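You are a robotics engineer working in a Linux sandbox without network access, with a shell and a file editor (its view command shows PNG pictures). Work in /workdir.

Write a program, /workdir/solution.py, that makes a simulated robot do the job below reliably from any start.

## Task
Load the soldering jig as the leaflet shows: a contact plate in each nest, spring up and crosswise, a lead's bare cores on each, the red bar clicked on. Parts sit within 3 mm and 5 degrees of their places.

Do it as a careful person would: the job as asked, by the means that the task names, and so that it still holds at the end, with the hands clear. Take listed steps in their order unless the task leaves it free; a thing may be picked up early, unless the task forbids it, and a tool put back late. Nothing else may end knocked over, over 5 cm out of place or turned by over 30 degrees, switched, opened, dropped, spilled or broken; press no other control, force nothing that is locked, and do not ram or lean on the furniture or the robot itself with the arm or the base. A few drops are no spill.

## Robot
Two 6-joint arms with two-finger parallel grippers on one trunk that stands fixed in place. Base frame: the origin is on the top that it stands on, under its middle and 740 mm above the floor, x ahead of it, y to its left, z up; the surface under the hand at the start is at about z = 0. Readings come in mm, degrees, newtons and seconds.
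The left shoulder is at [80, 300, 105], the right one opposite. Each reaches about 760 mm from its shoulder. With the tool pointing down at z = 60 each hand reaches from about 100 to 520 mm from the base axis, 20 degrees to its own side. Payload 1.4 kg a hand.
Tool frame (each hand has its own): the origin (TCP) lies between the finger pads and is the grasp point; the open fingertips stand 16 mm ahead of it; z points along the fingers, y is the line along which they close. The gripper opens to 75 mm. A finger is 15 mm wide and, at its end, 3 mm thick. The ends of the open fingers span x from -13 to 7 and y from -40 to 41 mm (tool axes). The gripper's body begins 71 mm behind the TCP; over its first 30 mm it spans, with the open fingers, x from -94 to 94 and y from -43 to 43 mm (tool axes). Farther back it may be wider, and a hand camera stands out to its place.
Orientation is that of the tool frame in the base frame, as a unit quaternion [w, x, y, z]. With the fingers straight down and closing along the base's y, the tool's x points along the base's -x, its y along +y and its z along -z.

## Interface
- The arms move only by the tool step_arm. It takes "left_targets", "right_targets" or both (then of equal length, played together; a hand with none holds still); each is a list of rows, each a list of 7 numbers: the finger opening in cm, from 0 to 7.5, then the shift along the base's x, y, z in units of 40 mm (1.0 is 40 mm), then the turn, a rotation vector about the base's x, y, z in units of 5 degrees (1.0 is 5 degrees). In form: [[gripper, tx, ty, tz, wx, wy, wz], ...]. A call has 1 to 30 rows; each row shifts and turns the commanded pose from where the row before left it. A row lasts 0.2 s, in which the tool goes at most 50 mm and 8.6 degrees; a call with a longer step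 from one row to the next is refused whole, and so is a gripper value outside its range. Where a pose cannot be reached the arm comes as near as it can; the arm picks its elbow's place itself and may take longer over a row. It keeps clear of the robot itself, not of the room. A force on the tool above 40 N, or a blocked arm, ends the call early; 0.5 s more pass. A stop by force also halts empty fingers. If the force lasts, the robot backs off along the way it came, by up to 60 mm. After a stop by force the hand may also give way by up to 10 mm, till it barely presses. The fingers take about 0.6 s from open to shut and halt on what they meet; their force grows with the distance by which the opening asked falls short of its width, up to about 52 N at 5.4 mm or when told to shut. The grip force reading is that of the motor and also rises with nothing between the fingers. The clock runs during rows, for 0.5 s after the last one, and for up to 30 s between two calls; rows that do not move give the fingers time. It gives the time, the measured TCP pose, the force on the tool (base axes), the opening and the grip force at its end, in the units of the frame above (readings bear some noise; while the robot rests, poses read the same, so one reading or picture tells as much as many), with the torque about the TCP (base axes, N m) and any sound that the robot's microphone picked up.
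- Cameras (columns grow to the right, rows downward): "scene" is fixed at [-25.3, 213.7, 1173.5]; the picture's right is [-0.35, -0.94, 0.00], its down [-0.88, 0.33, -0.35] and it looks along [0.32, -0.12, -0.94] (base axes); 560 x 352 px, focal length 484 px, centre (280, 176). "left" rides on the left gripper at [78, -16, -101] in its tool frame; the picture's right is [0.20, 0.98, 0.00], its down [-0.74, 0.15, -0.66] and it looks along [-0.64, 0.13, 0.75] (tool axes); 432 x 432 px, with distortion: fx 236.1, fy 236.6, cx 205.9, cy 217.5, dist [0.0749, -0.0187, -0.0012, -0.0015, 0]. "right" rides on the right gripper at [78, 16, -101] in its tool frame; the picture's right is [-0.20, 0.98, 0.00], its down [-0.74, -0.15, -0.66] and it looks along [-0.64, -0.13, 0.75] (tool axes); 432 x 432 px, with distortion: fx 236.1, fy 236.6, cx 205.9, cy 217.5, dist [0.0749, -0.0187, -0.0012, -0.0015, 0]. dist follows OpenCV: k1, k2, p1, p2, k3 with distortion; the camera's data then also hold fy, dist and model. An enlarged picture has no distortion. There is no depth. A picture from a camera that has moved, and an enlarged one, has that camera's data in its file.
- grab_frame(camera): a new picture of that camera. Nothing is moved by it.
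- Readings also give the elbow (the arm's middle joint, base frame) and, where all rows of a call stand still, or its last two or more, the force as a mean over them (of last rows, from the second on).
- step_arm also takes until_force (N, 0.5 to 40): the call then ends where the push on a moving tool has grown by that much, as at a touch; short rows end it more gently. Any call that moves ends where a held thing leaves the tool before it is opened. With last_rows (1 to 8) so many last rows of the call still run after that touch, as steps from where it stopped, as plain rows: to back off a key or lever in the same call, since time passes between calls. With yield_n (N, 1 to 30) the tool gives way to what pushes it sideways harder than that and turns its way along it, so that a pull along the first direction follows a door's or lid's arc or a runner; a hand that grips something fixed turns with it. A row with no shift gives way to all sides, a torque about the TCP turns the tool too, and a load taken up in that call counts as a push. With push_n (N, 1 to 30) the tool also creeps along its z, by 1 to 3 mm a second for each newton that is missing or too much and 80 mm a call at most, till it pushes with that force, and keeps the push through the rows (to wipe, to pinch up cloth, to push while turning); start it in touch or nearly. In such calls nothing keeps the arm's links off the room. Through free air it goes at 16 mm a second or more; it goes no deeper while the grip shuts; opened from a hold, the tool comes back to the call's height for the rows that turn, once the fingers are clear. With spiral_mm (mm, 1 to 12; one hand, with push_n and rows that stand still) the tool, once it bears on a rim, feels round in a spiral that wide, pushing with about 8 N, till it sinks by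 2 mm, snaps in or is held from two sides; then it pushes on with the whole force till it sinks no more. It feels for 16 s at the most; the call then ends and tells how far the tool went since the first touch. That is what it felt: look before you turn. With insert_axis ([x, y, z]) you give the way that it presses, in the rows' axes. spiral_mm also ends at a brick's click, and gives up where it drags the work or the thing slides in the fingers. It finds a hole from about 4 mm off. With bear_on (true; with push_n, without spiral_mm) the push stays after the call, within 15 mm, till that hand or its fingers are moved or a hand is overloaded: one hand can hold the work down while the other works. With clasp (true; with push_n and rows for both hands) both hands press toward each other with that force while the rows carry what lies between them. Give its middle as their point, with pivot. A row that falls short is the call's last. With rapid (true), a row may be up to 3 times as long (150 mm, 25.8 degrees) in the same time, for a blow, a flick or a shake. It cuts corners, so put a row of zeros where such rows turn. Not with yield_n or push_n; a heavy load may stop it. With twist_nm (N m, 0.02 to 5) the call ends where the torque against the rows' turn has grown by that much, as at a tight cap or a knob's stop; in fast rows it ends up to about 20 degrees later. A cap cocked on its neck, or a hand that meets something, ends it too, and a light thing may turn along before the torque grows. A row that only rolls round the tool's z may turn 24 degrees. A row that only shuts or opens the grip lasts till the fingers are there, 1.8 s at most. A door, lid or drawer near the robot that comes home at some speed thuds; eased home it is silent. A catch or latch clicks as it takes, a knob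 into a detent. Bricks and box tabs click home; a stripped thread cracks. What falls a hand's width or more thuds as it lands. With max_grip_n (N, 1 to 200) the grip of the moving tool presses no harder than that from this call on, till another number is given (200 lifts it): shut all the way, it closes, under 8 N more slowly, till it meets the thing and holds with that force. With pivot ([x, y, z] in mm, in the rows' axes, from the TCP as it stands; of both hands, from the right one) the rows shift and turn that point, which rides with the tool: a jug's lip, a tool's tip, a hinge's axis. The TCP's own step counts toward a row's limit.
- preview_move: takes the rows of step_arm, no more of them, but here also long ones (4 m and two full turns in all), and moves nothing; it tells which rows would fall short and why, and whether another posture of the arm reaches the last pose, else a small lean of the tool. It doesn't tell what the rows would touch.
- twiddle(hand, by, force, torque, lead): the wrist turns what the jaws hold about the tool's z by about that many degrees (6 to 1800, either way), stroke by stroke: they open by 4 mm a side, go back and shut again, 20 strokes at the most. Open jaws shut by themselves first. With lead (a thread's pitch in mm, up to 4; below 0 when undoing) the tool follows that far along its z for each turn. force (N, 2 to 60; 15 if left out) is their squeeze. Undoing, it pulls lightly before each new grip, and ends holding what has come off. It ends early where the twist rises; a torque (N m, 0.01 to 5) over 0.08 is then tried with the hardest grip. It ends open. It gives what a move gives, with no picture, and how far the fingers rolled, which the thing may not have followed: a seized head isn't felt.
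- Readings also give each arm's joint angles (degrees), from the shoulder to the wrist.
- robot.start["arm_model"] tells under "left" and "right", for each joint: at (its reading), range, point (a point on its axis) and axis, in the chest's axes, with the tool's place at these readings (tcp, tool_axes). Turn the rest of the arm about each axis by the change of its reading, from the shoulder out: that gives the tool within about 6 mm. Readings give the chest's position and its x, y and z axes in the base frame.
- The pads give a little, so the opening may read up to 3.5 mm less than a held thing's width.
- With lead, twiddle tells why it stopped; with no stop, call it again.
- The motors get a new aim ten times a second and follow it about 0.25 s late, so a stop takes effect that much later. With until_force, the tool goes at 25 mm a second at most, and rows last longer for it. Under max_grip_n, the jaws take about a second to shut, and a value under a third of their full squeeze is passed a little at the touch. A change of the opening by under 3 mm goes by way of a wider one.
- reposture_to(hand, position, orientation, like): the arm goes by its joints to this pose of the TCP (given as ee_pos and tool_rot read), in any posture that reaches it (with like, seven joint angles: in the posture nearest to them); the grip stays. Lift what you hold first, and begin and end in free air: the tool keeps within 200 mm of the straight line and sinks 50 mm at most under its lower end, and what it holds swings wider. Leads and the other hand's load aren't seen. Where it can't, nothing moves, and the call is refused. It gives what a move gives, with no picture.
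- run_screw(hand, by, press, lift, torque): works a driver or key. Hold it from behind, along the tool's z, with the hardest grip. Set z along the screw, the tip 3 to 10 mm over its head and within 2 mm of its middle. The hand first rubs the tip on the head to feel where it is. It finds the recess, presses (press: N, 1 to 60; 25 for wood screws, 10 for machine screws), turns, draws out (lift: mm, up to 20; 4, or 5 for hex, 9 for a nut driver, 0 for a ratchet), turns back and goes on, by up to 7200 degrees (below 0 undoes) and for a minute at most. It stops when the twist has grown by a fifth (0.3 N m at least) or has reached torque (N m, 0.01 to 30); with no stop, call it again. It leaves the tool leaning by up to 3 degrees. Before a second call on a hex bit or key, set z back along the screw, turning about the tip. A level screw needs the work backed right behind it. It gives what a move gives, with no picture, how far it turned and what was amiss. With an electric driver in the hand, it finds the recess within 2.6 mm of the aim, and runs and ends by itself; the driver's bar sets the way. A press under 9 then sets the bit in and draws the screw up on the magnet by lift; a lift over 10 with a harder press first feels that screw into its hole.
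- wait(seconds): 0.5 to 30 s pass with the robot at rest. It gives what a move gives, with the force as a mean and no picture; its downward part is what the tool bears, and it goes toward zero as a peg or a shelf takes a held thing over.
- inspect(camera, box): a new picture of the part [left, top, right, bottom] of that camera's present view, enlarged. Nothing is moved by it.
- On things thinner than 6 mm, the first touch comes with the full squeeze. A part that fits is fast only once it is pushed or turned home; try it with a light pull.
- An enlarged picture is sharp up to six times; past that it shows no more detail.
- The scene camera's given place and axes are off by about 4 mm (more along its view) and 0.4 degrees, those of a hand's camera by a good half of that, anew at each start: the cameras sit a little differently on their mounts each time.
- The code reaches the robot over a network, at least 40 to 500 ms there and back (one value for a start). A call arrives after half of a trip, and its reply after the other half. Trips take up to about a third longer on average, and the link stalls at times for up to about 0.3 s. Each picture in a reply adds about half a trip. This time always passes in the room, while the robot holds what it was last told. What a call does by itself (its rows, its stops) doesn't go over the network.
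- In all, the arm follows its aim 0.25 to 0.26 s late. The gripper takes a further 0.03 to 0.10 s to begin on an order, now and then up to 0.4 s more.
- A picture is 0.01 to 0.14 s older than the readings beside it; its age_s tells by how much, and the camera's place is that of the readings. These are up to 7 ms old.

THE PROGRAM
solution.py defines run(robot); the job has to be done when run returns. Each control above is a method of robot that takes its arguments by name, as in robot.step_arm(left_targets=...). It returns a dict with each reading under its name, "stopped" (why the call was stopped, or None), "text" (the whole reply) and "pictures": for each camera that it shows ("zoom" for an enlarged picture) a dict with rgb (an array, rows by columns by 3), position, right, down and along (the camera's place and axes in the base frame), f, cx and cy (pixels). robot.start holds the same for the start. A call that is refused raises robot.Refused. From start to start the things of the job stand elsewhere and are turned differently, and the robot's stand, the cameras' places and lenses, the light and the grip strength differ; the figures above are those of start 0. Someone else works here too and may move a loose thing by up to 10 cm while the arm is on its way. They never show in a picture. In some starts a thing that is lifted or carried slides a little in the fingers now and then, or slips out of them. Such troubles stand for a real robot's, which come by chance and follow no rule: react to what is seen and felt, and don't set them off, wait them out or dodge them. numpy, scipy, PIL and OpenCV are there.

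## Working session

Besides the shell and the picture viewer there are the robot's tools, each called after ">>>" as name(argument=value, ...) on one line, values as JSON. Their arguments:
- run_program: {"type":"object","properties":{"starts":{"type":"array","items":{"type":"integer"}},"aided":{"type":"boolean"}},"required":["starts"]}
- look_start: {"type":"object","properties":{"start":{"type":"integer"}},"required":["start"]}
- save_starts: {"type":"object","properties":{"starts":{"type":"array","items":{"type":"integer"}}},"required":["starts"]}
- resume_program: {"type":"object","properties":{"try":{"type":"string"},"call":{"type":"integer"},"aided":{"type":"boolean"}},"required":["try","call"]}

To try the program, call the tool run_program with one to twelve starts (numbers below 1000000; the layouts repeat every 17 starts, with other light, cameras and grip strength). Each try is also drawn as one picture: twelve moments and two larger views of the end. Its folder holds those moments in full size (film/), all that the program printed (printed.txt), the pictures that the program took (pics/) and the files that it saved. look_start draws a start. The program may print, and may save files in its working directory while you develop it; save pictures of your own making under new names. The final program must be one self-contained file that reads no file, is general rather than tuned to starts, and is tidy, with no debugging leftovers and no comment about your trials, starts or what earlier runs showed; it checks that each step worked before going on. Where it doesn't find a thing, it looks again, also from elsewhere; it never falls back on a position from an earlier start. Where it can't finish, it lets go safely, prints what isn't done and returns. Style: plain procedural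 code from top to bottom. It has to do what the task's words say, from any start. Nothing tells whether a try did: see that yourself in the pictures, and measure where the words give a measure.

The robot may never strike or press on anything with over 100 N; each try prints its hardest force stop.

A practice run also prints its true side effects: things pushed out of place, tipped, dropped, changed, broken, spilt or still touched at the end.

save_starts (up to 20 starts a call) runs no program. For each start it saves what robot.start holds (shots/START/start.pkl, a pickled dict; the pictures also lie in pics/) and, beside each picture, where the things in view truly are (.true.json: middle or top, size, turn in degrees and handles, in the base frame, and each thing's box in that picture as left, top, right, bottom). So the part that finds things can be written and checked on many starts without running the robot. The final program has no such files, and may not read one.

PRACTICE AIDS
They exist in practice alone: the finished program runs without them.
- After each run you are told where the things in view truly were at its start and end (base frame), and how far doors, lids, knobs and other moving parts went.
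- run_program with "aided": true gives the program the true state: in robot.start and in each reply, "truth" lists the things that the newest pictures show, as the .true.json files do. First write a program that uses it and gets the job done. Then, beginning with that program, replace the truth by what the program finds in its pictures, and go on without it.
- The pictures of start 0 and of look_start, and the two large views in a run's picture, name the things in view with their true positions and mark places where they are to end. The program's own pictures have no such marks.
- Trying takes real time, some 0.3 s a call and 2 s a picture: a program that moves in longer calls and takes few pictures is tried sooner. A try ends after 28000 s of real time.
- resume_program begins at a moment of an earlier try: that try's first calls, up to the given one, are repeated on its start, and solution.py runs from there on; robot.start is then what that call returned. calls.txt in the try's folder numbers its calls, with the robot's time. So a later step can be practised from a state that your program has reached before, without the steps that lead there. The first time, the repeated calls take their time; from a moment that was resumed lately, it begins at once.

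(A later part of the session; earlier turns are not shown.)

```bash
cd /workdir; cat src/p2_view.py src/p3_fit.py src/p4_shapes.py
```

```text
# ---------------------------------------------------------------------------------------------
# Pictures

def finger_corners(width, grow=0.0):
    """Corners of both fingers' sections in the tool frame: finger, section, corner, xyz."""
    return np.array([[[(x, side * (width / 2 + y), z + grow) for x in (back - grow, front + grow)
                       for y in (-grow, thick + grow)] for z, back, front, thick in FINGER]
                     for side in (-1, 1)])


def to_pixels(view, points):
    """Pixel coordinates of points given in the camera's frame."""
    depth = np.maximum(points[..., 2:], 5)
    return points[..., :2] / depth * view.f + view.centre


def project(view, points):
    return to_pixels(view, carry(inverse(view.pose), points))


def look(arm, point=None, zoom=1.0):
    """Take a picture with the hand's camera, enlarged about a point if one is given."""
    half = PICTURE / 2 / zoom
    centre = np.full(2, PICTURE / 2)
    if point is not None:
        x, y, z = point_of(inverse(tool_pose(arm) @ arm.camera), point)
        ray = np.array([x, y]) / max(z, 5)
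        ray *= 1 + arm.lens.get("dist", [0])[0] * min(ray @ ray, 1)
        centre = (ray * arm.lens["f"] + (arm.lens["cx"], arm.lens["cy"])).clip(half, PICTURE - half)
    box = [int(round(edge)) for edge in (*(centre - half), *(centre + half))]
    for _ in range(3):
        reply = arm.robot.inspect(camera=arm.side, box=box)
        listen(arm, reply)
        picture = reply["pictures"]["zoom"]
        if np.abs(difference(camera_pose(picture), arm.read @ arm.mount)).max() < 4:
            break
        take_readings(arm, arm.robot.wait(seconds=0.5))
    view = SimpleNamespace(
        arm=arm, rgb=picture["rgb"], f=picture["f"], width=arm.width, slack=arm.slack,
        centre=np.array([picture["cx"], picture["cy"]]) - 0.5, maps={}, q=arm.q)
    place_view(view)
    return view


def place_view(view):
    """Set a view's camera pose from what is known of its arm, and mask out the hand."""
    arm = view.arm
    view.pose = true_chain(arm, view.q, view.slack)[0] @ arm.camera
    view.free = np.ones(view.rgb.shape[:2], np.uint8)
    pieces = [finger[k:k + 2].reshape(-1, 3) for finger in finger_corners(view.width, 1.0)
              for k in range(len(FINGER) - 1)]
    pieces.append(np.array(list(itertools.product((-90, 4), (-70, 70), (-63, -130)))))
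    for piece in pieces:
        corners = to_pixels(view, carry(inverse(arm.camera), piece))
        cv2.fillConvexPoly(view.free, cv2.convexHull(np.rint(corners).astype(np.int32)), 0)


def sample(image, pixels, outside=0.0):
    """Image values at an array of pixel coordinates."""
    flat = np.clip(pixels, -99, 9999).reshape(-1, 2).astype(np.float32)
    padded = np.pad(flat, ((0, -len(flat) % 1024), (0, 0))).reshape(-1, 1024, 2)
    values = cv2.remap(image.astype(np.float32, copy=False), padded, None, cv2.INTER_LINEAR,
                       borderMode=cv2.BORDER_CONSTANT, borderValue=outside)
    channels = image.shape[2:]
    return values.reshape(-1, *channels)[:len(flat)].reshape(pixels.shape[:-1] + channels)


# ---------------------------------------------------------------------------------------------
# Fitting a known shape to pictures
#
# A shape is a function of the camera's place that lists the edges seen from there. A row holds
# a point, the edge's direction, and a mix of log colours that is higher on the edge's left.

BLUE, RED, COPPER, CRIMSON = np.array([(0, 0, 1), (1, 0, 0), (1, 0, -1), (1, -1, 0)])
ANY = np.zeros(3)


def line(start, end, spacing, colour):
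    start, end = np.array(start, float), np.array(end, float)
    count = int(np.linalg.norm(end - start) / spacing) + 1
    points = start + (np.arange(count)[:, None] + 0.5) / count * (end - start)
    return np.hstack([points, np.tile(np.r_[unit(end - start), colour], (count, 1))])


def ring(centre, radius, count, colour):
    """A level circle, with the colour higher inside when seen from above."""
    angles = np.arange(count) * 2 * np.pi / count
    outward = np.c_[np.cos(angles), np.sin(angles), 0 * angles]
    return np.hstack([centre + radius * outward, np.cross((0, 0, 1), outward),
                      np.tile(colour, (count, 1))])


def rectangle(x0, x1, y0, y1, z, spacing, colour):
    corners = [(x0, y0, z), (x1, y0, z), (x1, y1, z), (x0, y1, z)]
    return np.vstack([line(corners[k - 1], corners[k], spacing, colour) for k in range(4)])


def box_outline(eye, low, high, spacing, colour):
    """The outline of a box as seen from eye, with the colour higher inside."""
    ends = np.array([low, high], float)
    facing, edges = np.array([eye < ends[0], eye > ends[1]]), [np.zeros((0, 9))]
    for k, a, b in itertools.product(range(3), (0, 1), (0, 1)):
        i, j = (k + 1) % 3, (k + 2) % 3
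        if facing[a, i] != facing[b, j]:
            corners = ends.copy()
            corners[:, i], corners[:, j] = ends[a, i], ends[b, j]
            inward = np.cross(corners[1] - corners[0], ends.mean(0) - corners[0])
            if inward @ (eye - corners[0]) < 0:
                corners = corners[::-1]
            edges.append(line(*corners, spacing, colour))
    return np.vstack(edges)


def rod_outline(eye, start, end, radius, spacing, colour):
    """The two sides of a round rod as seen from eye, with the colour higher inside."""
    start, end = np.array(start, float), np.array(end, float)
    left = radius * unit(np.cross(eye - start, end - start))
    return np.vstack([line(start - left, end - left, spacing, colour),
                      line(end + left, start + left, spacing, colour)])


def unhidden(edges, eye, low, high):
    """The edges that a box does not hide from eye."""
    rays = eye - edges[:, :3] + 1e-9
    crossings = np.sort([(low - edges[:, :3]) / rays, (high - edges[:, :3]) / rays], axis=0)
    return edges[np.maximum(crossings[0].max(1), 0.003) > crossings[1].min(1)]


def behind_comb(points, eye):
    """Whether one of the jig's combs stands between each point and eye."""
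    rays, hidden = eye - points + 1e-9, False
    for face in np.add.outer(COMB_X, (-5, 5)).flat:
        part = (face - points[..., 0]) / rays[..., 0]
        _, y, z = np.moveaxis(points + part[..., None] * rays, -1, 0)
        hidden = hidden | (part > 0) & (part < 1) & (abs(y) < 115) & (z < COMB_TOP - 1.5)
    return hidden


def log_colours(view, blur):
    """The picture's log colours, blurred by about so many pixels."""
    level = int(round(2 * np.log2(blur)))
    if level not in view.maps:
        view.maps[level] = cv2.GaussianBlur(np.log(view.rgb.astype(np.float32) + 12), (0, 0),
                                            2 ** (level / 2))
    return view.maps[level]


def profiles(view, shape, T, spread, bins, grain):
    """Edge strength in bins across each visible edge, and how far a nudge of T moves the edge.
    A seventh kind of nudge is the swell by which light and blur make dark things seem thicker.

    The bins span the spread of the pose, but are no finer than grain (mm) or a pixel allows.
    """
    eye = view.pose[:3, 3]
    rows = shape(point_of(inverse(T), eye))
    points = carry(T, rows[:, :3])
    local = carry(inverse(view.pose), points)
    pixels = to_pixels(view, local)
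    seen = (sample(view.free, pixels) > 0.99) & (local[:, 2] > 30) & ~behind_comb(points, eye)
    if seen.sum() < 4:
        return np.zeros((0, 2 * bins + 1)), np.zeros((0, 7))
    rows, points, local, pixels = rows[seen], points[seen], local[seen], pixels[seen]
    along = unit(project(view, points + 0.1 * rows[:, 3:6] @ T[:3, :3].T) - pixels + 1e-9)
    left = along[:, ::-1] * (1, -1)
    slope = np.c_[left, -(left * local[:, :2]).sum(1) / local[:, 2]] * view.f / local[:, 2:]
    slope = slope @ view.pose[:3, :3].T
    motion = np.hstack([slope, np.radians(np.cross(points - T[:3, 3], slope))])
    reach = 2.5 * np.sqrt(np.percentile(((motion @ spread) * motion).sum(1), 75))
    width = max(0.8, reach / bins, grain * view.f / np.median(local[:, 2]))
    places = pixels[:, None] + left[:, None] * width * np.arange(-bins - 0.5, bins + 1)[:, None]
    steps = np.diff(sample(log_colours(view, width), places), axis=1)
    colour = rows[:, None, 6:]
    strength = np.where(colour.any(-1), (steps * colour).sum(-1), np.abs(steps).max(-1))
    free = sample(view.free, places) > 0.99
    swell = np.tanh(3 * steps.sum(1).mean(-1)) * np.hypot(0.4, 0.2 * view.f / local[:, 2])
    return strength * (free[:, 1:] & free[:, :-1]), np.c_[motion, swell] / width


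def gather(views, *arguments):
    """The profiles of several views together."""
    return [np.vstack(part) for part in zip(*[profiles(view, *arguments) for view in views])]


def search(views, shape, T, spread, grain):
    """Coarse fit: draw poses about T and close in on those whose edges find most support."""
    bins = 24
    for blurs in ((2.5, 2, 1.5, 1), (2, 1.5, 1)):
        strength, motion = gather(views, shape, T, spread, bins, grain)
        if not len(strength):
            break
        mean = np.zeros(6)
        for blur in blurs:
            support = gaussian_filter1d(np.clip(strength, 0, 0.12), blur, axis=1)
            support[:, [0, -1]] = 0.01
            draws = RANDOM.multivariate_normal(mean, spread, 1200)
            hits = np.clip(np.rint(draws @ motion[:, :6].T).astype(int) + bins, 0, 2 * bins)
            best = draws[np.argsort(-support[np.arange(len(support)), hits].sum(1))[:36]]
            mean, spread = best.mean(0), 1.3 * np.cov(best.T)
        T, spread = nudged(T, mean), 1.5 * spread
    return T


def refine(views, shape, T, spread, grain, expected=None):
    """Fine fit from T, held near the expected pose by its spread.

    Gives the pose, what the pictures tell of it (an inverse covariance), the count of edges
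    in view, and the share of them that were found.
    """
    expected, bins = T if expected is None else expected, 4
    stiffness = block_diag(np.linalg.inv(spread), 1)
    for coarse in (2.5, 1.6, 1, 1):
        strength, motion = gather(views, shape, T, 0 * spread, bins, grain * coarse)
        before, middle, after = strength[:, :-2], strength[:, 1:-1], strength[:, 2:]
        peaks = (middle > before) & (middle >= after) & (middle > 0.025)
        worth = peaks * np.clip(middle, 0, 0.3) * np.exp(-(np.arange(1 - bins, bins) / 3.5) ** 2)
        pick = np.arange(len(worth)), worth.argmax(1)
        bend = np.minimum(before - 2 * middle + after, -1e-6)[pick]
        offsets = pick[1] + 1 - bins + 0.5 * (before - after)[pick] / bend
        found = peaks[pick]
        offsets, drift, change = offsets * found, np.r_[difference(T, expected), 0], np.zeros(7)
        for tolerance in (1.5, 1, 0.7, 0.7, 0.7):
            weights = found / (1 + ((offsets - motion @ change) / tolerance) ** 2) ** 2
            told = motion.T @ (motion * weights[:, None])
            pull = motion.T @ (weights * offsets) - stiffness @ drift
            change = np.linalg.solve(told + stiffness, pull)
        T = nudged(T, change[:6])
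    return SimpleNamespace(pose=T, told=told[:6, :6], edges=len(weights),
                           share=weights.sum() / max(len(weights), 1))


def fit(views, shape, T, spread, grain, tries=1):
    """The best of the fine fits from T itself and from some coarse fits."""
    starts = [T] + [search(views, shape, T, spread, grain) for _ in range(tries)]
    return max((refine(views, shape, start, spread, grain, T) for start in starts), key=merit)


def best_guess(views, shape, guesses, spread, grain, keep=4):
    """The best fine fit from among many guesses at the pose."""
    def support(T):
        strength = gather(views, shape, T, 0 * spread, 1, 2.5 * grain)[0]
        return (np.clip(strength.max(1), 0, 0.15) - 0.03).sum() / (len(strength) + 1) ** 0.5

    starts = sorted(guesses, key=support)[-keep:]
    return max((refine(views, shape, start, spread, grain) for start in starts), key=merit)


def merit(result):
    return (result.share - 0.15) * result.edges ** 0.5


def spread_of(shift, turn, axes=np.eye(4)):
    """Covariance of a pose from the sizes of its errors along and about the axes of a pose."""
    sizes = block_diag(axes[:3, :3] * shift, axes[:3, :3] * turn)
    return sizes @ sizes.T


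# ---------------------------------------------------------------------------------------------
# Shapes

def comb_teeth():
    """Corners x0, x1, y0, y1 of the tops of the combs' teeth."""
    ends = [-115] + [lane + side for lane in LANES for side in (-6.5, 6.5)] + [115]
    return [(x - 5, x + 5, y0, y1) for x in COMB_X for y0, y1 in zip(ends[::2], ends[1::2])]


JIG_EDGES = np.vstack(
    [rectangle(RAIL_X - 2, RAIL_X + 2, -118, 118, RAIL_TOP, 8, BLUE)]
    + [rectangle(*tooth, COMB_TOP, 5, BLUE) for tooth in comb_teeth()]
    + [ring((NEST_X, lane, NEST_TOP), NEST_RADIUS, 24, BLUE) for lane in LANES]
    + [ring((POST_X, y, POST_TOP), 9, 16, BLUE) for y in (-POST_Y, POST_Y)])


def jig_shape(eye):
    base = box_outline(eye, (-BASE_HALF[0], -BASE_HALF[1], 0.5), (*BASE_HALF, BASE_TOP), 8, -BLUE)
    return np.vstack([base, JIG_EDGES])


def fingertip_shape(eye):
    """Outline of the ends of the wide open fingers, in the tool frame."""
    edges = []
    for side in (-1, 1):
        corners = ([(front, thick, z) for z, _, front, thick in FINGER[2::-1]]
                   + [(FINGER[0, 2], 0, TIP_Z)] + [(back, 0, z) for z, back, _, _ in FINGER[:3]])
        corners = (np.array(corners) + (0, WIDE_OPEN / 2 + 0.4, 0)) * (1, side, 1)
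        edges += [line(a, b, np.linalg.norm(b - a) / 7.5, -side * RED)
                  for a, b in zip(corners, corners[1:])]
    return np.vstack(edges)


# A plate: the origin is under its disc, the spring stands along y, its foot points to -x.
DISC_RADIUS, DISC_TOP = 13.45, 2.7
SPRING_X = -3.0
CROSSBAR = np.array([(SPRING_X - 0.4, -14.15, 10.5), (SPRING_X + 0.4, 14.15, 13.9)])
STEM = np.array([(SPRING_X - 0.4, -2.6, 3.3), (SPRING_X + 0.4, 2.6, 10.5)])
NOTCHES = np.array([180, 102, 19, -52, -126])
RIVETS = ((-8.5, 0), (1.2, 8.45), (6.7, 5.2), (4.9, -7), (-4.65, -7.1))


def disc_shape(eye, notched=False):
    """The outline of a plate's black disc."""
    edges = ring((0, 0, 0), DISC_RADIUS, 60, -RED)
    if notched:
        apart = np.abs(wrapped(bearing_of(edges)[:, None] - NOTCHES)).min(1)
        edges[apart < 4, :2] *= 0.87
        edges = edges[(apart < 4) | (apart > 13)]
    from_below = eye[2] < DISC_TOP / 2
    wall_seen = ((eye - edges[:, :3])[:, :2] * edges[:, :2]).sum(1) > 0
    edges[:, 2] = np.where(wall_seen == from_below, DISC_TOP - 0.1, 0.1)
    edges[:, 3:6] *= -1 if from_below else 1
    return edges


def plate_shape(eye):
    spring = np.vstack([box_outline(eye, *CROSSBAR, 2.5, ANY)]
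                       + [line((SPRING_X, y, 4.5), (SPRING_X, y, 9), 2, ANY) for y in STEM[:, 1]])
    if eye[2] < DISC_TOP / 2:
        spring = unhidden(spring, eye, (-12, -12, 0), (12, 12, DISC_TOP))
        return np.vstack([disc_shape(eye, True), spring]
                         + [ring((x, y, 0), 2.25, 8, -COPPER) for x, y in RIVETS])
    face = np.vstack([disc_shape(eye, True), line((-4, -2.6, 3.25), (-10, -2.6, 3.25), 1.5, -BLUE),
                      line((-10, 2.6, 3.25), (-4, 2.6, 3.25), 1.5, -BLUE)]
                     + [ring((x, y, 3.3), 2.15, 8, COPPER) for x, y in RIVETS])
    return np.vstack([spring, unhidden(unhidden(face, eye, *CROSSBAR), eye, *STEM)])


# A lead: the origin is the middle of its grommet, x runs to the bare cores, the red one at +y.
CABLE_RADIUS, CORE_RADIUS, SHEATH_END, CORES_END = 2.8, 0.95, 166.9, 204.0
GROMMET = np.array([(-6.1, 2.7), (-4.3, 5.7), (-1.3, 6.35), (-1.29, 4.75), (1.6, 4.75), (1.61, 6.4),
                    (4.1, 6.15), (4.11, 3.8), (8.9, 3.3)])     # x and radius
CORES = np.array([                                             # red and green, rear and front
    [[(-8, 2.3, -0.65), (-16, 5.3, -1.7)], [(180, 2.4, -0.4), (CORES_END, 4.7, -0.4)]],
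    [[(-8, -2.1, -0.3), (-18, -5.4, -1.4)], [(180, -2.4, -0.4), (CORES_END, -4.7, -0.4)]]])


def grommet_outline(eye):
    """The grommet's outline, which is that of all its cross sections seen at a slant."""
    slant = max(abs(eye[0]) / np.hypot(eye[1], eye[2]), 0.02)
    sections, x = np.arange(GROMMET[0, 0], GROMMET[-1, 0], 0.1), np.arange(-10, 8.5, 0.1)
    squares = np.interp(sections, *GROMMET.T) ** 2 - ((x[:, None] - sections) / slant) ** 2
    curve = np.c_[x, np.sqrt(squares.max(1).clip(0))]
    curve = curve[curve[:, 1] > 1]
    length = np.r_[0, np.linalg.norm(np.diff(curve, axis=0), axis=1).cumsum()]
    stations = np.arange(2.5, length[-1], 1.1) + np.c_[-0.2, 0, 0.2].T
    before, points, after = np.dstack([np.interp(stations, length, column) for column in curve.T])
    colours, edges = np.tile(-RED, (len(points), 1)), []
    for side in (-1, 1):
        plane = [(1, 0, 0), side * unit(np.cross(eye, (1, 0, 0)))]
        edges.append(np.c_[points @ plane, -side * unit(after - before) @ plane, colours])
    return np.vstack(edges)


def lead_shape(eye):
    edges = [grommet_outline(eye),
             rod_outline(eye, (11, 0, 0), (SHEATH_END - 2, 0, 0), CABLE_RADIUS, 5, -RED)]
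    for (rear, front), colour in zip(CORES, (CRIMSON, -CRIMSON)):
        edges += [rod_outline(eye, *rear, CORE_RADIUS, 1.8, colour),
                  rod_outline(eye, *front, CORE_RADIUS, 3, colour)]
    for x, y, forward, colour in ((SHEATH_END, 1.9, -1, CRIMSON), (SHEATH_END, -1.9, -1, -CRIMSON),
                                  (CORES_END, 0, 1, -RED), (CORES_END, -4.7, 1, -CRIMSON)):
        across = forward * 0.6 * unit(np.cross(eye - (x, y, 0), (1, 0, 0)))
        edges.append(line((x, y, 0) - across, (x, y, 0) + across, 0.5, colour))
    return np.vstack(edges)


# The bar: the origin is under its middle, x runs along it.
BEAM = np.array([(-146, -10.9, 0), (146, 10.9, 9.9)])
HANDLE = np.array([(-29.4, -7, 9.9), (29.4, 7, 27.6)])


def bar_shape(eye):
    beam = np.vstack([box_outline(eye, *BEAM, 6, CRIMSON)]
                     + [ring((x, 0, BEAM[1, 2]), 3.8, 12, -RED) for x in (-POST_Y, POST_Y)])
    return np.vstack([unhidden(beam, eye, *HANDLE), box_outline(eye, *HANDLE, 2.5, ANY)])
```

```bash
cd /workdir; cat src/p6_find.py; cat dev/t_job.py dev/off.py dev/see.py dev/sumry.py dev/lg.py
```

```text
# ---------------------------------------------------------------------------------------------
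# Finding the jig, and correcting the arms by it

def features(view):
    """How black, how bright red and how brown each pixel of a view is, from 0 to 1."""
    if "features" not in view.maps:
        colours = log_colours(view, 1)
        warmth = colours[..., 0] - colours[..., 1]
        warmth -= min(np.percentile(warmth[view.free > 0], 10), 0.15)
        hollow = cv2.morphologyEx(colours[..., 0], cv2.MORPH_BLACKHAT, np.ones((61, 61)))
        black = np.clip(2 * hollow - 0.8, 0, 1) * np.clip(1.4 - 4 * warmth, 0, 1)
        layers = np.dstack([black, 4 * warmth - 2.4, 2.5 * warmth]).clip(0, 1)
        view.maps = {"features": np.rint(255 * layers).astype(np.uint8)}
    return view.maps["features"] / np.float32(255)


def from_above(views, height, cell=CELL):
    """Maps of the three features at one height, as means over the views, and their weight."""
    points = map_points(height, cell)
    total, weight = np.zeros_like(points), np.zeros_like(points[..., :1])
    for view in views:
        eye = view.pose[:3, 3].astype(np.float32)
        near = np.ix_(abs(points[:, 0, 0] - eye[0]) < 1.6 * eye[2],
                      abs(points[0, :, 1] - eye[1]) < 1.6 * eye[2])
        local = (points[near] - eye) @ view.pose[:3, :3].astype(np.float32)
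        if local.size:
            pixels = to_pixels(view, local)
            steepness = (eye[2] - height) ** 2 / (local ** 2).sum(-1)
            worth = (sample(view.free, pixels) * (local[..., 2] > 30) * steepness ** 2)[..., None]
            total[near] += worth * sample(features(view), pixels)
            weight[near] += worth
    return (*np.moveaxis(total / (weight + 2e-3), -1, 0), weight[..., 0])


def rough_jig(views):
    """Score and pose of the big brown base, in the frame that the views are placed in."""
    cell = 5.0
    _, _, brown, weight = from_above(views, BASE_TOP, cell)
    brown = (brown - 0.42) * np.minimum(weight * 20, 1)
    offsets = cell * np.stack(np.mgrid[-48:49, -48:49], -1)
    options = []
    for yaw in range(-24, 25, 4):
        outside = (np.abs(offsets @ pose(turn=(0, 0, yaw))[:2, :2]) - BASE_HALF).max(-1)
        template = np.select([outside < -30, outside < 0, outside < 25], [0.3, 1.0, -1.0], 0.0)
        template /= template.clip(0).sum()
        score = cv2.filter2D(brown, -1, template, borderType=cv2.BORDER_CONSTANT)
        place = map_points(0, cell)[np.unravel_index(score.argmax(), score.shape)]
        options.append((score.max(), pose(place, (0, 0, yaw))))
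    return max(options, key=lambda option: option[0])


def jig_as_seen(arm, view, errors):
    """The nudge by which the jig would seem displaced in a view, were these the arm's errors."""
    truly = true_chain(arm, np.tile(view.q, (len(errors), 1)), view.slack, errors)[0]
    return difference(view.pose @ inverse(truly @ arm.camera), np.eye(4))


def sensitivity(arm, view):
    """How the jig seems displaced in a view: now, and for each unit of each error's size."""
    trials = arm.errors + np.vstack([np.zeros(len(ERROR_SIZE)), 0.1 * np.diag(ERROR_SIZE)])
    seen = jig_as_seen(arm, view, trials)
    return seen[0], (seen[1:] - seen[0]).T / 0.1


def wobble(view, shift, turn):
    """Spread of the jig's seeming pose that comes of a small unknown shift and turn of the hand."""
    lever = np.eye(6)
    lever[:3, 3:] = np.radians(np.cross(np.eye(3), view.pose[:3, 3] + 100 * view.pose[:3, 2]))
    return lever @ spread_of(shift, turn) @ lever.T


def learn_errors(arm):
    """Fit the arm's errors to all its sightings of the jig."""
    for _ in range(3):
        normal, pull = np.eye(len(ERROR_SIZE)), (ERROR_MEAN - arm.errors) / ERROR_SIZE
        for view, doubt in arm.sightings:
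            miss, slope = sensitivity(arm, view)
            trust = np.linalg.inv(doubt)
            trust /= 1 + miss @ trust @ miss / 60 * (len(arm.sightings) > 4)
            normal += slope.T @ trust @ slope
            pull -= slope.T @ trust @ miss
        arm.doubt = np.linalg.inv(normal)
        arm.errors = arm.errors + ERROR_SIZE * (arm.doubt @ pull)


def find_jig(view):
    """Fit the jig in a view, searching as widely as the arm's errors are in doubt."""
    arm = view.arm
    place_view(view)
    slope = sensitivity(arm, view)[1]
    spread = slope @ arm.doubt @ slope.T + wobble(view, 1.0, 0.2)
    return fit([view], jig_shape, np.eye(4), spread, 0.4, tries=2 if arm.sightings else 5)


def learn_from(views):
    """Learn an arm's errors from its views of the jig, the clearest first."""
    arm, views = views[0].arm, list(views)
    while views:
        results = [find_jig(view) for view in views[:1 if len(arm.sightings) > 1 else None]]
        best = np.argmax([merit(result) for result in results])
        view, result = views.pop(best), results[best]
        view.maps.clear()
        note("  jig", arm.side, result.share, result.edges, difference(result.pose, np.eye(4)))
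        if result.edges >= 100 and result.share > 0.3:
            view.pose = inverse(result.pose) @ view.pose
            doubt = np.linalg.inv(result.told / 2 + 1e-3 * np.eye(6)) + wobble(view, 0.4, 0.06)
            arm.sightings.append((altered(view), doubt))
            learn_errors(arm)


def align(arm):
    """Correct the hand's pose where it stands by a picture of the jig."""
    view = look(arm)
    result = fit([view], jig_shape, np.eye(4), wobble(view, 1.5, 0.25), 0.4)
    if result.edges >= 40 and result.share > 0.35:
        arm.fix = inverse(result.pose) @ arm.fix
    note("    align", point_of(result.pose, tool_pose(arm)[:3, 3]) - tool_pose(arm)[:3, 3], result.share, result.edges)


def in_sight(arm, T, points):
    """How many of the points the camera would show clear of the fingers, from tool poses."""
    x, y, z = np.moveaxis(carry(inverse(T @ arm.camera), points), -1, 0)
    return ((abs(x) < 0.8 * z) & (y > -0.8 * z) & (y < 0.25 * z) & (z < 420)
            & ((y < -0.15 * z) | (abs(x) > 0.25 * z))).sum(-1)


def swing_pose(arm, bearing, radius, height, pitch=0.0, turn=0.0):
    """Tool pose by its bearing (outward of straight ahead) and distance from the shoulder. The
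    camera looks away from the shoulder, but for the turn."""
    angle = np.radians(bearing * arm.outward)
    point = arm.points[0] * (1, 1, 0) + (radius * np.cos(angle), radius * np.sin(angle), height)
    return stand(arm) @ hand_pose(point, (bearing + turn) * arm.outward, pitch)


def find_fingertips(arm):
    """Correct the camera's place on the hand by where it shows the open fingers, against the
    clearest of a few backgrounds."""
    best, camera = 0.25, arm.camera
    for bearing in (0, 45, 20):
        send(arm, [solve(arm, swing_pose(arm, bearing, 225, 135))[0]], WIDE_OPEN)
        view = look(arm, point_of(tool_pose(arm), (0, 0, 5)), 2.2)
        view.free[:] = 1
        result = fit([view], fingertip_shape, tool_pose(arm), spread_of(3, 0.15), 0.3, tries=5)
        if result.share > best:
            best, camera = result.share, inverse(result.pose) @ view.pose
    arm.camera = camera
    note("fingers", arm.side, best, difference(arm.camera, arm.mount))


def first_look(job):
    """Look round with the hands drawn in. Finds the fingertips and, roughly, the jig."""
    for arm in job.arms:
        find_fingertips(arm)
    for pitch, radius, height in ((0, 225, 135), (20, 300, 160)):
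        for arm in job.arms:
            for bearing in (-58, -20, 18, 55):
                send(arm, [solve(arm, swing_pose(arm, bearing, radius, height, pitch))[0]], 0)
                job.views.append(look(arm))
        score, jig = rough_jig(job.views)
        if score > 0.12:
            for arm in job.arms:
                arm.base = inverse(jig) @ arm.base
            return True
    return False


def calibrate(job, arm):
    """Learn an arm's errors by looking at the jig from varied postures. Returns whether it was
    seen often enough."""
    take_turn(job, arm)
    count = 1500
    points = RANDOM.uniform((-230, -300, 95), (90, 300, 150), (count, 3))
    poses = (pose(points, np.outer(RANDOM.uniform(-150, 150, count), (0, 0, 1)))
             @ pose(turn=np.outer(180 - RANDOM.uniform(-25, 30, count), (0, 1, 0)))
             @ pose(turn=np.outer(RANDOM.uniform(-15, 15, count), (1, 0, 0))))
    q, usable = solve(arm, poses)
    usable &= clearance(arm, q, obstacles(job)) > 45
    shown = usable * in_sight(arm, poses, JIG_EDGES[:, :3])
    options = q[np.argsort(-shown)[:max(12, min(120, (shown > 190).sum()))]]
    goal, views = options[0], []
    for _ in range(7):
        travel(job, arm, goal)
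        views.append(look(arm))
        apart = (options[:, None] - [view.q for view in views]) * (1, 1, 1, 1, 1, 0.4)
        goal = options[np.linalg.norm(apart, axis=-1).min(1).argmax()]
    learn_from(views)
    job.views += views
    for view in job.views:
        place_view(view)
    return len(arm.sightings) >= 5


# Arcs of views round a shoulder: radius, height, pitch and turn of the hand, and its bearings.
SURVEY = ((215, 135, 0, -80, [25]), (215, 135, 0, 0, [60, 20, -20, -58]), (215, 135, 0, 80, [-25]),
          (345, 125, 0, 0, [-66, -40, -14, 12, 38, 64]), (440, 125, 20, 0, [46, 20, -6, -30, -54]))


def survey(job, offset=0.0):
    """Photograph the table within reach of both arms; offset varies the viewpoints."""
    views = []
    for arm in job.arms:
        take_turn(job, arm)
        set_fingers(arm, 0)
        room = obstacles(job)
        for radius, height, pitch, turn, bearings in SURVEY:
            for bearing in bearings:
                hand = swing_pose(arm, bearing + offset * 12, radius + abs(offset) * 15, height,
                                  pitch, turn or offset * 25)
                q, usable = solve(arm, hand)
                if usable and clearance(arm, q, room) > 25 and travel(job, arm, q):
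                    views.append(look(arm))
    return views


def new_job(robot):
    """The arms, the parts found so far, the maps of the table and what has been heard."""
    sounds, fixed = [], fixed_heights()
    return SimpleNamespace(
        arms=[new_arm(robot, side, sounds) for side in ("left", "right")], things=[], views=[],
        fixed=fixed, far=widened(fixed, 46), boards=0 * fixed, unseen=None, sounds=sounds)


def set_up(job):
    """Find the jig and correct both arms by it. Returns whether that worked."""
    return first_look(job) and all(calibrate(job, arm) or calibrate(job, arm) for arm in job.arms)
_run=run
def run(robot):
    robot=Rec(robot)
    try:
        if robot.t>1:
            job=restore(robot,open('/workdir/tmp/resume.txt').read().strip()); print(load_jig(job))
            for a in job.arms: park(job,a)
        else: _run(robot)
    except Exception: note(traceback.format_exc()); print(traceback.format_exc())
    finish()
import sys,pickle,glob,time,json; sys.path.insert(0,'/workdir/dev')
import subprocess; subprocess.run(['python3','/workdir/dev/build.py'])
import sol
sol.note=lambda *a:None
from sol import *
np.set_printoptions(precision=2,suppress=True,linewidth=170)
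def replay(run):
    """arms and views rebuilt from a recording"""
    d=pickle.load(open(f'/workdir/runs/{run}/rec.pkl','rb'))
    class R:
        start=d['start']
        def inspect(s=None,**k): return R.cur
    arms={s:new_arm(R,s) for s in('left','right')}; views=[]
    for i,(n,k,r) in enumerate(d['log']):
        if n=='step_arm': take_readings(arms['left' if 'left_targets' in k else 'right'],r)
        if n=='inspect' and k['camera'] in arms: R.cur=r; v=look(arms[k['camera']]); v.i=i; views.append(v)
    return d,list(arms.values()),views
def draw(v,items=(),sc=1,mask=False,text=None):
    im=cv2.resize(v.rgb[:,:,::-1],None,fx=sc,fy=sc,interpolation=cv2.INTER_CUBIC if sc>=1 else cv2.INTER_AREA).copy()
    if mask:
        for c in cv2.findContours(v.free,cv2.RETR_LIST,cv2.CHAIN_APPROX_NONE)[0]: cv2.polylines(im,[((c+.5)*sc).astype(np.int32)],True,(255,128,0))
    for k,(shape,T) in enumerate(items):
        P=carry(T,shape(carry(inverse(T),[v.pose[:3,3]])[0])[:,:3]); P=P[carry(inverse(v.pose),P)[:,2]>20]
        for u,w in (project(v,P)+.5)*sc-.5:
            if abs(u)<3000 and abs(w)<3000: cv2.circle(im,(int(round(u*8)),int(round(w*8))),6,[(0,255,0),(0,255,255),(255,255,0),(255,0,255)][k%4],-1,cv2.LINE_AA,3)
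    if text: cv2.putText(im,text,(3,14),0,.45,(0,255,255),1)
    return im
def grid(g,cols):
    H=max(i.shape[0] for i in g);W=max(i.shape[1] for i in g)
    g=[cv2.copyMakeBorder(i,0,H-i.shape[0],0,W-i.shape[1],0) for i in g]
    while len(g)%cols: g.append(np.zeros_like(g[0]))
    return np.vstack([np.hstack(g[i:i+cols]) for i in range(0,len(g),cols)])
def show(g,cols=4): cv2.imwrite('/workdir/tmp/m.png',grid(list(g),cols))
def load(run):
    d=pickle.load(open(f'/workdir/runs/{run}/rec.pkl','rb'))
    for t in d['job'].things: t.kind=getattr(sol,t.kind.upper())
    return d
def base_of(job,k=0):
    a=job.arms[k]; return a.base@pose(a.errors[:3],a.errors[3:6])
def true_base(d):
    """robot base in the jig frame, from the truth of the fixed stock (tin at jig (260,-510))"""
    tin=[t for t in d['truth'] if 'tin' in t['name']][0]['centre']; return pose((253-tin[0],-510-tin[1],0))
def true_pose(d,t):
    return true_base(d)@pose(t['centre'],(0,0,t['yaw']+90*('stripped' in t['name'])))
from scipy.optimize import least_squares
def learn_shape(mk,P0,S,groups,rounds=(2.5,2,1.5,1,.8,.5,.5),sig=(3,3,1.5,1,1,1)):
    """groups: list of [views,T]; fits params and poses"""
    p=np.array(P0,float); n=len(p); T0=[T for _,T in groups]
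    for R in rounds:
        obs=[]
        for gi,(V,T) in enumerate(groups):
            for v in V:
                eye=carry(inverse(T),[v.pose[:3,3]])[0]; E=mk(p)(eye); W=carry(T,E[:,:3]); px=project(v,W)
                nn=unit(project(v,W+.1*E[:,3:6]@T[:3,:3].T)-px)[:,::-1]*(1,-1); sc=v.f/np.linalg.norm(eye); w=max(.8,R*sc/5)
                st=np.diff(sample(log_colours(v,w),px[:,None]+nn[:,None]*w*np.arange(-6.5,7)[:,None]),axis=1)
                g=np.where(E[:,None,6:].any(-1),(st*E[:,None,6:]).sum(-1),abs(st).max(-1))
                i=g[:,1:-1].argmax(1)+1; k=np.arange(len(g)); a,b,c=g[k,i-1],g[k,i],g[k,i+1]
                ok=(b>.03)&(b>a)&(b>c)&(sample(v.free,px)>.99); off=w*(i-6+.5*(a-c)/np.minimum(a-2*b+c,-1e-6))
                obs.append((gi,v,eye,px+nn*off[:,None],nn,ok,sc))
        def res(x):
            out=[(x[:n]-P0)/S]; Ts=[nudged(T,x[n+6*j:n+6*j+6]) for j,(_,T) in enumerate(groups)]; f=mk(x[:n])
            out+=[difference(T,t0)/sig for T,t0 in zip(Ts,T0)]
            for gi,v,eye,px,nn,ok,sc in obs:
                E=f(eye)
                out.append(((project(v,carry(Ts[gi],E[:,:3]))-px)*nn).sum(1)[ok]/sc/(R/3) if len(E)==len(ok) else np.zeros(ok.sum()))
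            return np.concatenate(out)
        x=np.r_[p,np.zeros(6*len(groups))]; r0=res(x); J=np.array([(res(x+1e-4*e)-r0)/1e-4 for e in np.eye(len(x))]).T; dx=0*x
        for _ in range(8):
            w=1/(1+(r0+J@dx)**2)**2; w[:len(x)]=1; dx=-np.linalg.solve(J.T@(J*w[:,None]),J.T@(w*r0))
        x=x+dx; p=x[:n]; e=np.median(abs(r0+J@dx))*R/3
        for j,g in enumerate(groups): g[1]=nudged(g[1],x[n+6*j:n+6*j+6])
    print(p,'median mm',round(e,3)); return p
def centre_of(kind,T):
    return carry(T,[{'plate':(0,0,7),'lead':(83.3,0,0),'bar':(0,0,14)}[kind.name]])[0]
def compare(d,kind,T,truth=None):
    c=centre_of(kind,T); L=[t for t in (truth or d['truth']) if {'plate':'contact','lead':'stripped','bar':'bar'}[kind.name] in t['name']]
    t=min(L,key=lambda t:np.linalg.norm(true_pose(d,t)[:3,3]-c)); P=true_pose(d,t)
    return f"{kind.name} at {np.round(P[:3,3]).astype(int)} err {np.round(c-P[:3,3],1)} yaw {wrapped(yaw_of(T)-yaw_of(P)):.0f} tilt {tilt_of(T):.0f}/{t['tilt']}"
def fat(v,arms=None):
    v=SimpleNamespace(**vars(v)); v.rgb=cv2.imdecode(v.rgb,1); v.free=cv2.imdecode(v.free,0); v.maps={}
    if arms: v.arm=arms[v.arm=='right']
    return v
KIND={'plate':PLATE,'lead':LEAD,'bar':BAR}
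def shown(run): return pickle.load(open(f'/workdir/runs/{run}/shown.pkl','rb'))
def cp(run,n=None):
    import gzip
    f=f'/workdir/runs/{run}/cp{n}.pkl' if n else sorted(glob.glob(f'/workdir/runs/{run}/cp*.pkl'),key=lambda f:int(f.split('cp')[-1][:-4]))[0]
    job=pickle.load(gzip.open(f))
    for t in job.things: t.kind=KIND[t.kind]; t.seen_by={a.side:a for a in job.arms}.get(t.seen_by)
    return job
# see.py scale cols run:idx,idx ... : draw recorded fits
import sys; sys.path.insert(0,'/workdir/dev')
from off import *
out=[]
for arg in sys.argv[3:]:
    run,idx=arg.split(':'); S=shown(run)
    for i in idx.split(','):
        n,what,k,T0,T,share,V=S[int(i)][:7]
        for v in V: out.append(draw(fat(v),[(KIND[k].shape,T)],float(sys.argv[1]),mask=True,text=f'{run[-7:]} #{i} {share:.2f}'))
show(out,int(sys.argv[2]))
import sys,glob,re
for f in sorted(glob.glob(f'/workdir/runs/{sys.argv[1]}_start*/log.txt')):
    L=open(f).read().splitlines(); out=[]; 
    for l in L:
        w=l.split()
        if len(w)<3: continue
        k=w[2]
        if k=='plan': out.append(' '+w[3][0].upper()+w[4][0]+('' if w[5]!='None' else '~'))
        elif k=='spotted': out.append(' SURVEY%d'%len(re.findall(r'[blp]\[',l)))
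        elif k=='examine':
            s=float(re.search(r'share (\S+)/',l)[1]); 
            if s<=.36: out.append(' x'+w[3][0]+'%.2f'%s)
        elif k=='sight':
            s=float(re.search(r'share (\S+)/',l)[1]); 
            if s<=.36: out.append('?%.2f'%s)
        elif k=='confirm':
            s=float(re.search(r'share (\S+)/',l)[1]); out.append('c' if s>.36 else 'c?%.2f'%s)
        elif k=='!': out.append('!('+' '.join(w[3:])[:50]+')')
        elif k=='NO': out.append('NOROUTE')
        elif k=='cannot': out.append('NOCARRY')
        elif k in('LOADED','rock'): out.append(' '+k)
        elif k=='down': out.append('d')
        elif k=='press': out.append('p')
        elif k=='Traceback': out.append('CRASH')
    print(f.split('/')[-2],''.join(out).replace("None [] ",'').replace('None ',''))
# lg.py run regex [from_call [to_call]] : compact log lines
import sys,re
lo=int(sys.argv[3]) if len(sys.argv)>3 else 0; hi=int(sys.argv[4]) if len(sys.argv)>4 else 1e9
for l in open(f'/workdir/runs/{sys.argv[1]}/log.txt'):
    w=l.split()
    if w and w[0].isdigit() and lo<=int(w[0])<=hi and re.search(sys.argv[2],l):
        l=re.sub(r'\s+',' ',l).replace('[ ','[').replace(' ]',']').replace('-0. ','0 ').replace('. ',' ').replace('.]',']').replace('share ','').replace('.0,',',').replace('.0]',']').replace('moved ','m').replace('examine','ex').replace('confirm','cf')
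        print(l[:int(sys.argv[5]) if len(sys.argv)>5 else 190])
```

```bash
cd /workdir; cat dev/build.py; ls dev; sed -n 1,200p dev/rec.py 2>/dev/null; python3 dev/lg.py 028_start111 . 425 565 220 | head -120
```

```text
import sys,glob,re
src=''.join(open(f).read() for f in sorted(glob.glob('/workdir/src/p*.py')))
open('/workdir/dev/sol.py','w').write(src)
final=''.join(l for l in src.splitlines(True) if not re.match(r'\s*(note|checkpoint)\(',l))
open('/workdir/dev/final.py','w').write(final)
if len(sys.argv)>1 and sys.argv[1]=='final': open('/workdir/solution.py','w').write(final)
elif len(sys.argv)>1: open('/workdir/solution.py','w').write(src+'\n'+open('/workdir/dev/rec.py').read()+'\n'+open(f'/workdir/dev/{sys.argv[2]}.py').read())
__pycache__
build.py
ed.py
final.py
geo.py
lg.py
lint.py
mont.py
off.py
rec.py
see.py
sol.py
sumry.py
t_bar.py
t_cal.py
t_creep.py
t_exp.py
t_job.py
t_prev.py
t_roll.py
t_survey.py
xlib.py
import pickle, time, traceback, copy, os
np.set_printoptions(precision=1, suppress=True, linewidth=170)
REC=None; LIMIT=3200
class Rec:
    def __init__(s, robot):
        global REC; REC=s
        s._r=robot; s.start=robot.start; s.Refused=robot.Refused; s.n=0; s.truth={}; s.t=robot.start.get('t',0); s.views=[]; s.shown=[]; s.reply=robot.start; s.note(robot.start); s.file=open('log.txt','w')
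    def note(s,r):
        for t in r.get('truth') or []: s.truth[(t['name'],tuple(t['centre']))]=t
    def __getattr__(s,n):
        def f(**k):
            if s.t>LIMIT: raise TimeoutError('dev limit')
            r=getattr(s._r,n)(**k); s.n+=1; s.note(r); s.t=r.get('t',s.t); s.reply=r
            if n!='inspect':
                odd=[l for l in r['text'].split('\n') if any(w in l for w in ('leant','out of reach','thud','sound','click','heard'))]
                if r['stopped'] or odd or r.get('heard'): note('   !',r['stopped'],odd,r.get('heard'))
            return r
        return f
def slim(v):
    v=SimpleNamespace(**vars(v)); v.maps={}; v.arm=v.arm.side; v.rgb=cv2.imencode('.jpg',v.rgb,[1,96])[1]; v.free=cv2.imencode('.png',v.free)[1]; return v
def note(what,*a):
    if what in('examine','sight','confirm'):
        th,r,V=a; REC.shown.append((REC.n,what,th.kind.name,th.pose,r.pose,r.share,[slim(v) for v in V]))
        a=(th.kind.name,'#%d'%(len(REC.shown)-1),'at',r.pose[:3,3],'yaw %.0f tilt %.0f'%(yaw_of(r.pose),tilt_of(r.pose)),'moved',difference(r.pose,th.pose),'share %.2f/%d'%(r.share,r.edges))
        if what=='confirm' or th.kind is not PLATE: a+=(true_of(th.kind,r.pose,V[0].arm),)
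    print(REC.n,'%.0f'%REC.t,what,*['%.2f'%x if isinstance(x,float) else x for x in a],file=REC.file,flush=True)
def true_of(kind,T,arm):
    L=[t for t in REC.reply.get('truth') or [] if {'plate':'contact','lead':'stripped','bar':'clamp bar'}[kind.name] in t['name']]
    if not L: return ''
    c=carry(inverse(arm.base)@T,[{'plate':(0,0,7),'lead':(81.3,0,0),'bar':(0,0,14)}[kind.name]])[0]
    t=min(L,key=lambda t:np.linalg.norm(c-t['centre'])); return 'TRUE %s y%s t%s'%(t['centre'],t['yaw'],t['tilt'])
def checkpoint(job):
    j=copy.copy(job); j.views=[]; j.arms=[copy.copy(a) for a in job.arms]; j.things=[copy.copy(t) for t in job.things]
    for a in j.arms: a.robot=None; a.sightings=[]; a.lens={k:v for k,v in a.lens.items() if k!='rgb'}; a.held=None; a.grasp=None
    for t in j.things: t.kind=t.kind.name; t.seen_by=t.seen_by and t.seen_by.side
    import gzip; pickle.dump(j,gzip.open('cp%d.pkl'%REC.n,'wb',1)); note('checkpoint')
def restore(robot,path):
    import gzip; job=pickle.load(gzip.open(path)); robot.n=int(path.split('cp')[-1][:-4])
    for a in job.arms: a.robot=robot; a.sounds=job.sounds
    for t in job.things: t.kind=globals()[t.kind.upper()]; t.seen_by={a.side:a for a in job.arms}.get(t.seen_by)
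    return job
def finish():
    pickle.dump(REC.shown,open('shown.pkl','wb')); pickle.dump(REC.views,open('views.pkl','wb'))
_spot=spot_parts
def spot_parts(job,views):
    _spot(job,views); REC.views.append([slim(v) for v in views])
    note('spotted',*['%s%s%.2f'%(t.kind.name[0],carry(t.pose,[t.kind.middle])[0].round().astype(int),t.score) for t in job.things if t.place is None])
_take=take_readings
def take_readings(arm,reply):
    _take(arm,reply); arm.force=np.array(reply[arm.side+"_force"])
425 802 ex lead #79 at [-100.9 -354.6 7.7] yaw 133 tilt 150 m[80.5 -101.4 -7 -126.7 -118 -46.5] 0.19/336 TRUE [200, -19, 5] y-137.0 t8 
429 812 ex lead #80 at [-24.8 465.6 11.2] yaw 139 tilt 1 m[-14.5 13.3 -0.8 -0.3 -0.4 -2.2] 0.92/334 TRUE [287, 765, 5] y49.0 t1 
429 812 checkpoint 
429 812 option 0 21 1 15.07 
429 812 plan lead left 1 [-92.8 -50 29] tilt 0 [61.4 0 11.8 0 -20 -0] 12 
431 829 sight lead #81 at [-12 475.7 10.9] yaw 134 tilt 0 m[12.8 10 -0.4 0.1 0.1 -4.8] 0.33/87 TRUE [297, 777, 5] y44.0 t1 
435 835 ex lead #82 at [-20.6 473.5 11.6] yaw 133 tilt 0 m[4.1 7.8 0.3 0.4 0.6 -5.4] 0.66/336 TRUE [298, 779, 5] y43.0 t7 
435 835 checkpoint 
435 835 option 0 6 48 15.66 
435 835 plan lead left None [-130.7 298.4 6.5] tilt 1 [50.8 0 11.6 -0.1 -28 0] 16 
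437 851 sight lead #83 at [-9.2 477.2 10.4] yaw 134 tilt 1 m[11.5 3.7 -1.2 0.4 0.3 0.5] 0.21/83 TRUE [298, 778, 5] y43.0 t1 
441 857 ex lead #84 at [-22 472.5 12.4] yaw 132 tilt 1 m[-1.4 -1 0.8 -0.5 -0.7 -1] 0.91/334 TRUE [297, 778, 5] y43.0 t5 
441 857 checkpoint 
441 857 option 0 6 484 14.75 
441 857 plan lead left None [-122.3 271.2 6.5] tilt 1 [50.8 0 11.6 0.1 -28 -0] 16 
443 872 sight lead #85 at [-23.9 484.8 15.7] yaw 133 tilt 2 m[-1.9 12.3 3.3 -1.1 -1 0.9] 0.60/87 TRUE [298, 778, 5] y43.0 t1 
444 876 at grasp [0.9 3.5 3.2] [2 2.6 4.1] 
445 879 at grasp [-0.2 -0.2 3.3] [0.3 -2.2 3.8] 
446 882 at grasp [0.9 0.3 3.9] [1.2 1.9 1.1] 
447 883 shut 4.70 
448 884 lifted 4.70 [-6.5 -10.1 -1.3] 
449 884 sight lead #86 at [-7 504.7 25.7] yaw 133 tilt 6 m[2.6 -3.4 -1.5 0.2 0.2 -0] 0.57/73 TRUE [308, 793, 5] y43.0 t4 
450 888 ! stopped in row 13 (left hand): the arm was blocked; the commanded pose is now the measured one [] None 
451 889 ! None ['heard: thud'] thud 
452 890 ! None ['left hand out of reach, approached as far as the arm can: row 1 (row 1: joint 3, 4 at its end (1 is at the shoulder); short by 22.0 mm and 1.0 degrees)'] None 
453 890 sight lead #87 at [-18.5 437.4 30.9] yaw 106 tilt 10 m[18.6 7.4 0.5 -1 1 8.3] 0.13/102 TRUE [376, 785, 5] y19.0 t4 
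453 890 left [85.2 158.8 23.8 -7.2 3.5 4.2] 
454 892 ! None ['left hand out of reach, approached as far as the arm can: row 1 (row 1: joint 3, 4 at its end (1 is at the shoulder); short by 35.0 mm and 2.0 degrees)'] None 
455 897 ! stopped in row 18 (left hand): the arm was blocked; the commanded pose is now the measured one [] None 
508 974 spotted b[-198 -478 12]0.59 l[4 548 4]0.89 l[-170 -278 4]0.88 l[-2 520 20]0.60 l[-92 4 28]0.46 
513 991 ex lead #88 at [-97 99 30.2] yaw -90 tilt 1 m[-5 177 2.2 0 1.6 -179.7] 0.16/334 TRUE [366, 250, 27] y-90.0 t0 
517 996 ex lead #89 at [-95.9 -101.6 25.4] yaw 90 tilt 120 m[-3.9 -23.6 -2.6 0.1 120 0.6] 0.16/332 TRUE [366, 250, 27] y-90.0 t0 
521 1006 ex lead #90 at [24.7 459.9 15.1] yaw 109 tilt 1 m[-4.7 -10.2 11.1 -0.6 -0.3 0.6] 0.75/336 TRUE [376, 785, 5] y19.0 t4 
521 1006 checkpoint 
521 1006 option 0 7 32 22.71 
521 1006 plan lead left None [-139.3 279.3 6.5] tilt 1 [49.5 0 11.2 0 -35 -0] 16 
523 1024 sight lead #91 at [37.5 465.7 15.1] yaw 110 tilt 0 m[12.8 5.8 0.1 0.1 0.1 1.1] 0.34/123 TRUE [376, 785, 5] y19.0 t4 
527 1029 ex lead #92 at [30.9 472.1 28.9] yaw 108 tilt 0 m[6.2 12.2 13.8 0.4 0.2 -0.2] 0.25/299 TRUE [376, 785, 5] y19.0 t4 
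531 1035 ex lead #93 at [25.5 461.5 13.8] yaw 109 tilt 1 m[0.8 1.6 -1.2 0.1 0 0.3] 0.76/336 TRUE [376, 785, 5] y19.0 t4 
531 1035 checkpoint 
531 1035 option 0 15 93 25.53 
531 1035 plan lead left None [-174.6 321 6.5] tilt 1 [39.5 0 11.2 0 -35 -0] 16 
533 1049 sight lead #94 at [27.6 469.5 15.3] yaw 110 tilt 3 m[2.1 8 1.4 -2.3 -0.7 1] 0.57/103 TRUE [376, 785, 5] y19.0 t4 
534 1053 at grasp [7 2.8 5] [-1.5 0 -1.1] 
535 1056 at grasp [8.1 4.8 6.2] [1.9 1.1 0.4] 
536 1058 at grasp [9 5.6 7] [0.2 0.7 0] 
537 1059 ! None ["left hand out of reach, approached as far as the arm can: row 1 (row 1: the arm can't take that pose from this posture; short by 7.0 mm and 0.0 degrees)"] None 
541 1064 ex lead #95 at [26.6 454.4 -4.3] yaw 110 tilt 0 m[-1 -15.1 -19.6 2.3 0.8 0.4] 0.27/338 TRUE [375, 784, 5] y19.0 t8 
545 1070 ex lead #96 at [24.1 461.4 12.7] yaw 109 tilt 0 m[-3.4 -8.1 -2.6 2.5 0.8 -0.8] 0.73/332 TRUE [375, 784, 5] y19.0 t8 
545 1070 checkpoint 
545 1070 option 0 7 235 29.41 
545 1070 plan lead left None [-134.6 269.8 6.5] tilt 1 [49.5 0 11.2 0 -35 -0] 16 
547 1086 sight lead #97 at [30.1 470 19.6] yaw 110 tilt 4 m[6 8.6 6.9 -3.2 -0.8 0.9] 0.56/92 TRUE [376, 785, 5] y19.0 t3 
548 1090 at grasp [0.4 3.9 2] [-1.7 -3.4 2.4] 
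549 1093 at grasp [0.1 2.2 2.1] [2.5 3.1 3.8] 
550 1096 at grasp [2.9 1.9 3.1] [-3.3 -3.7 -1.4] 
551 1097 shut 4.80 
552 1098 ! stopped in row 2 (left hand): the arm was blocked; the commanded pose is now the measured one [] None 
552 1098 lifted 4.80 [-2.4 -2.9 3.2] 
553 1098 sight lead #98 at [30.8 469.1 18.8] yaw 111 tilt 2 m[0.3 -0.4 -1.3 1.1 0.4 0.2] 0.51/70 TRUE [371, 782, 5] y20.0 t4 
555 1101 sight lead #99 at [-135.4 269.3 42.6] yaw 103 tilt 1 m[-0.1 0.4 -0.3 0.5 0.1 0] 0.66/69 TRUE [256, 637, 97] y12.0 t14 
559 1107 sight lead #100 at [-135.7 271.4 9.9] yaw 102 tilt 2 m[-0.3 1.4 0.6 -0.4 -0.1 0] 0.63/107 TRUE [224, 597, 5] y12.0 t1 
559 1107 left [-1.1 1.6 3.4 -0.3 0 0.1] 
559 1107 checkpoint 
559 1107 option 0 2 1 3.27 
559 1107 plan lead left 1 [-92.8 -50 29] tilt 0 [58.6 0 11.3 0 10 -0] 16 
561 1112 sight lead #101 at [-137.1 270.7 9.9] yaw 102 tilt 2 m[-1.3 -0.7 0 -0.1 0 -0] 0.67/86 TRUE [224, 597, 5] y12.0 t1 
562 1116 at grasp [-1.9 -0.8 2] [-1.1 -0.1 2.8] 
563 1117 shut 4.80 
564 1118 lifted 4.80 [-0.3 0.1 -1.1] 
565 1118 sight lead #102 at [-137 273 36.4] yaw 103 tilt 1 m[0 0.5 -0.3 0.8 0.2 0.3] 0.65/72 TRUE [223, 600, 31] y13.0 t1 
```

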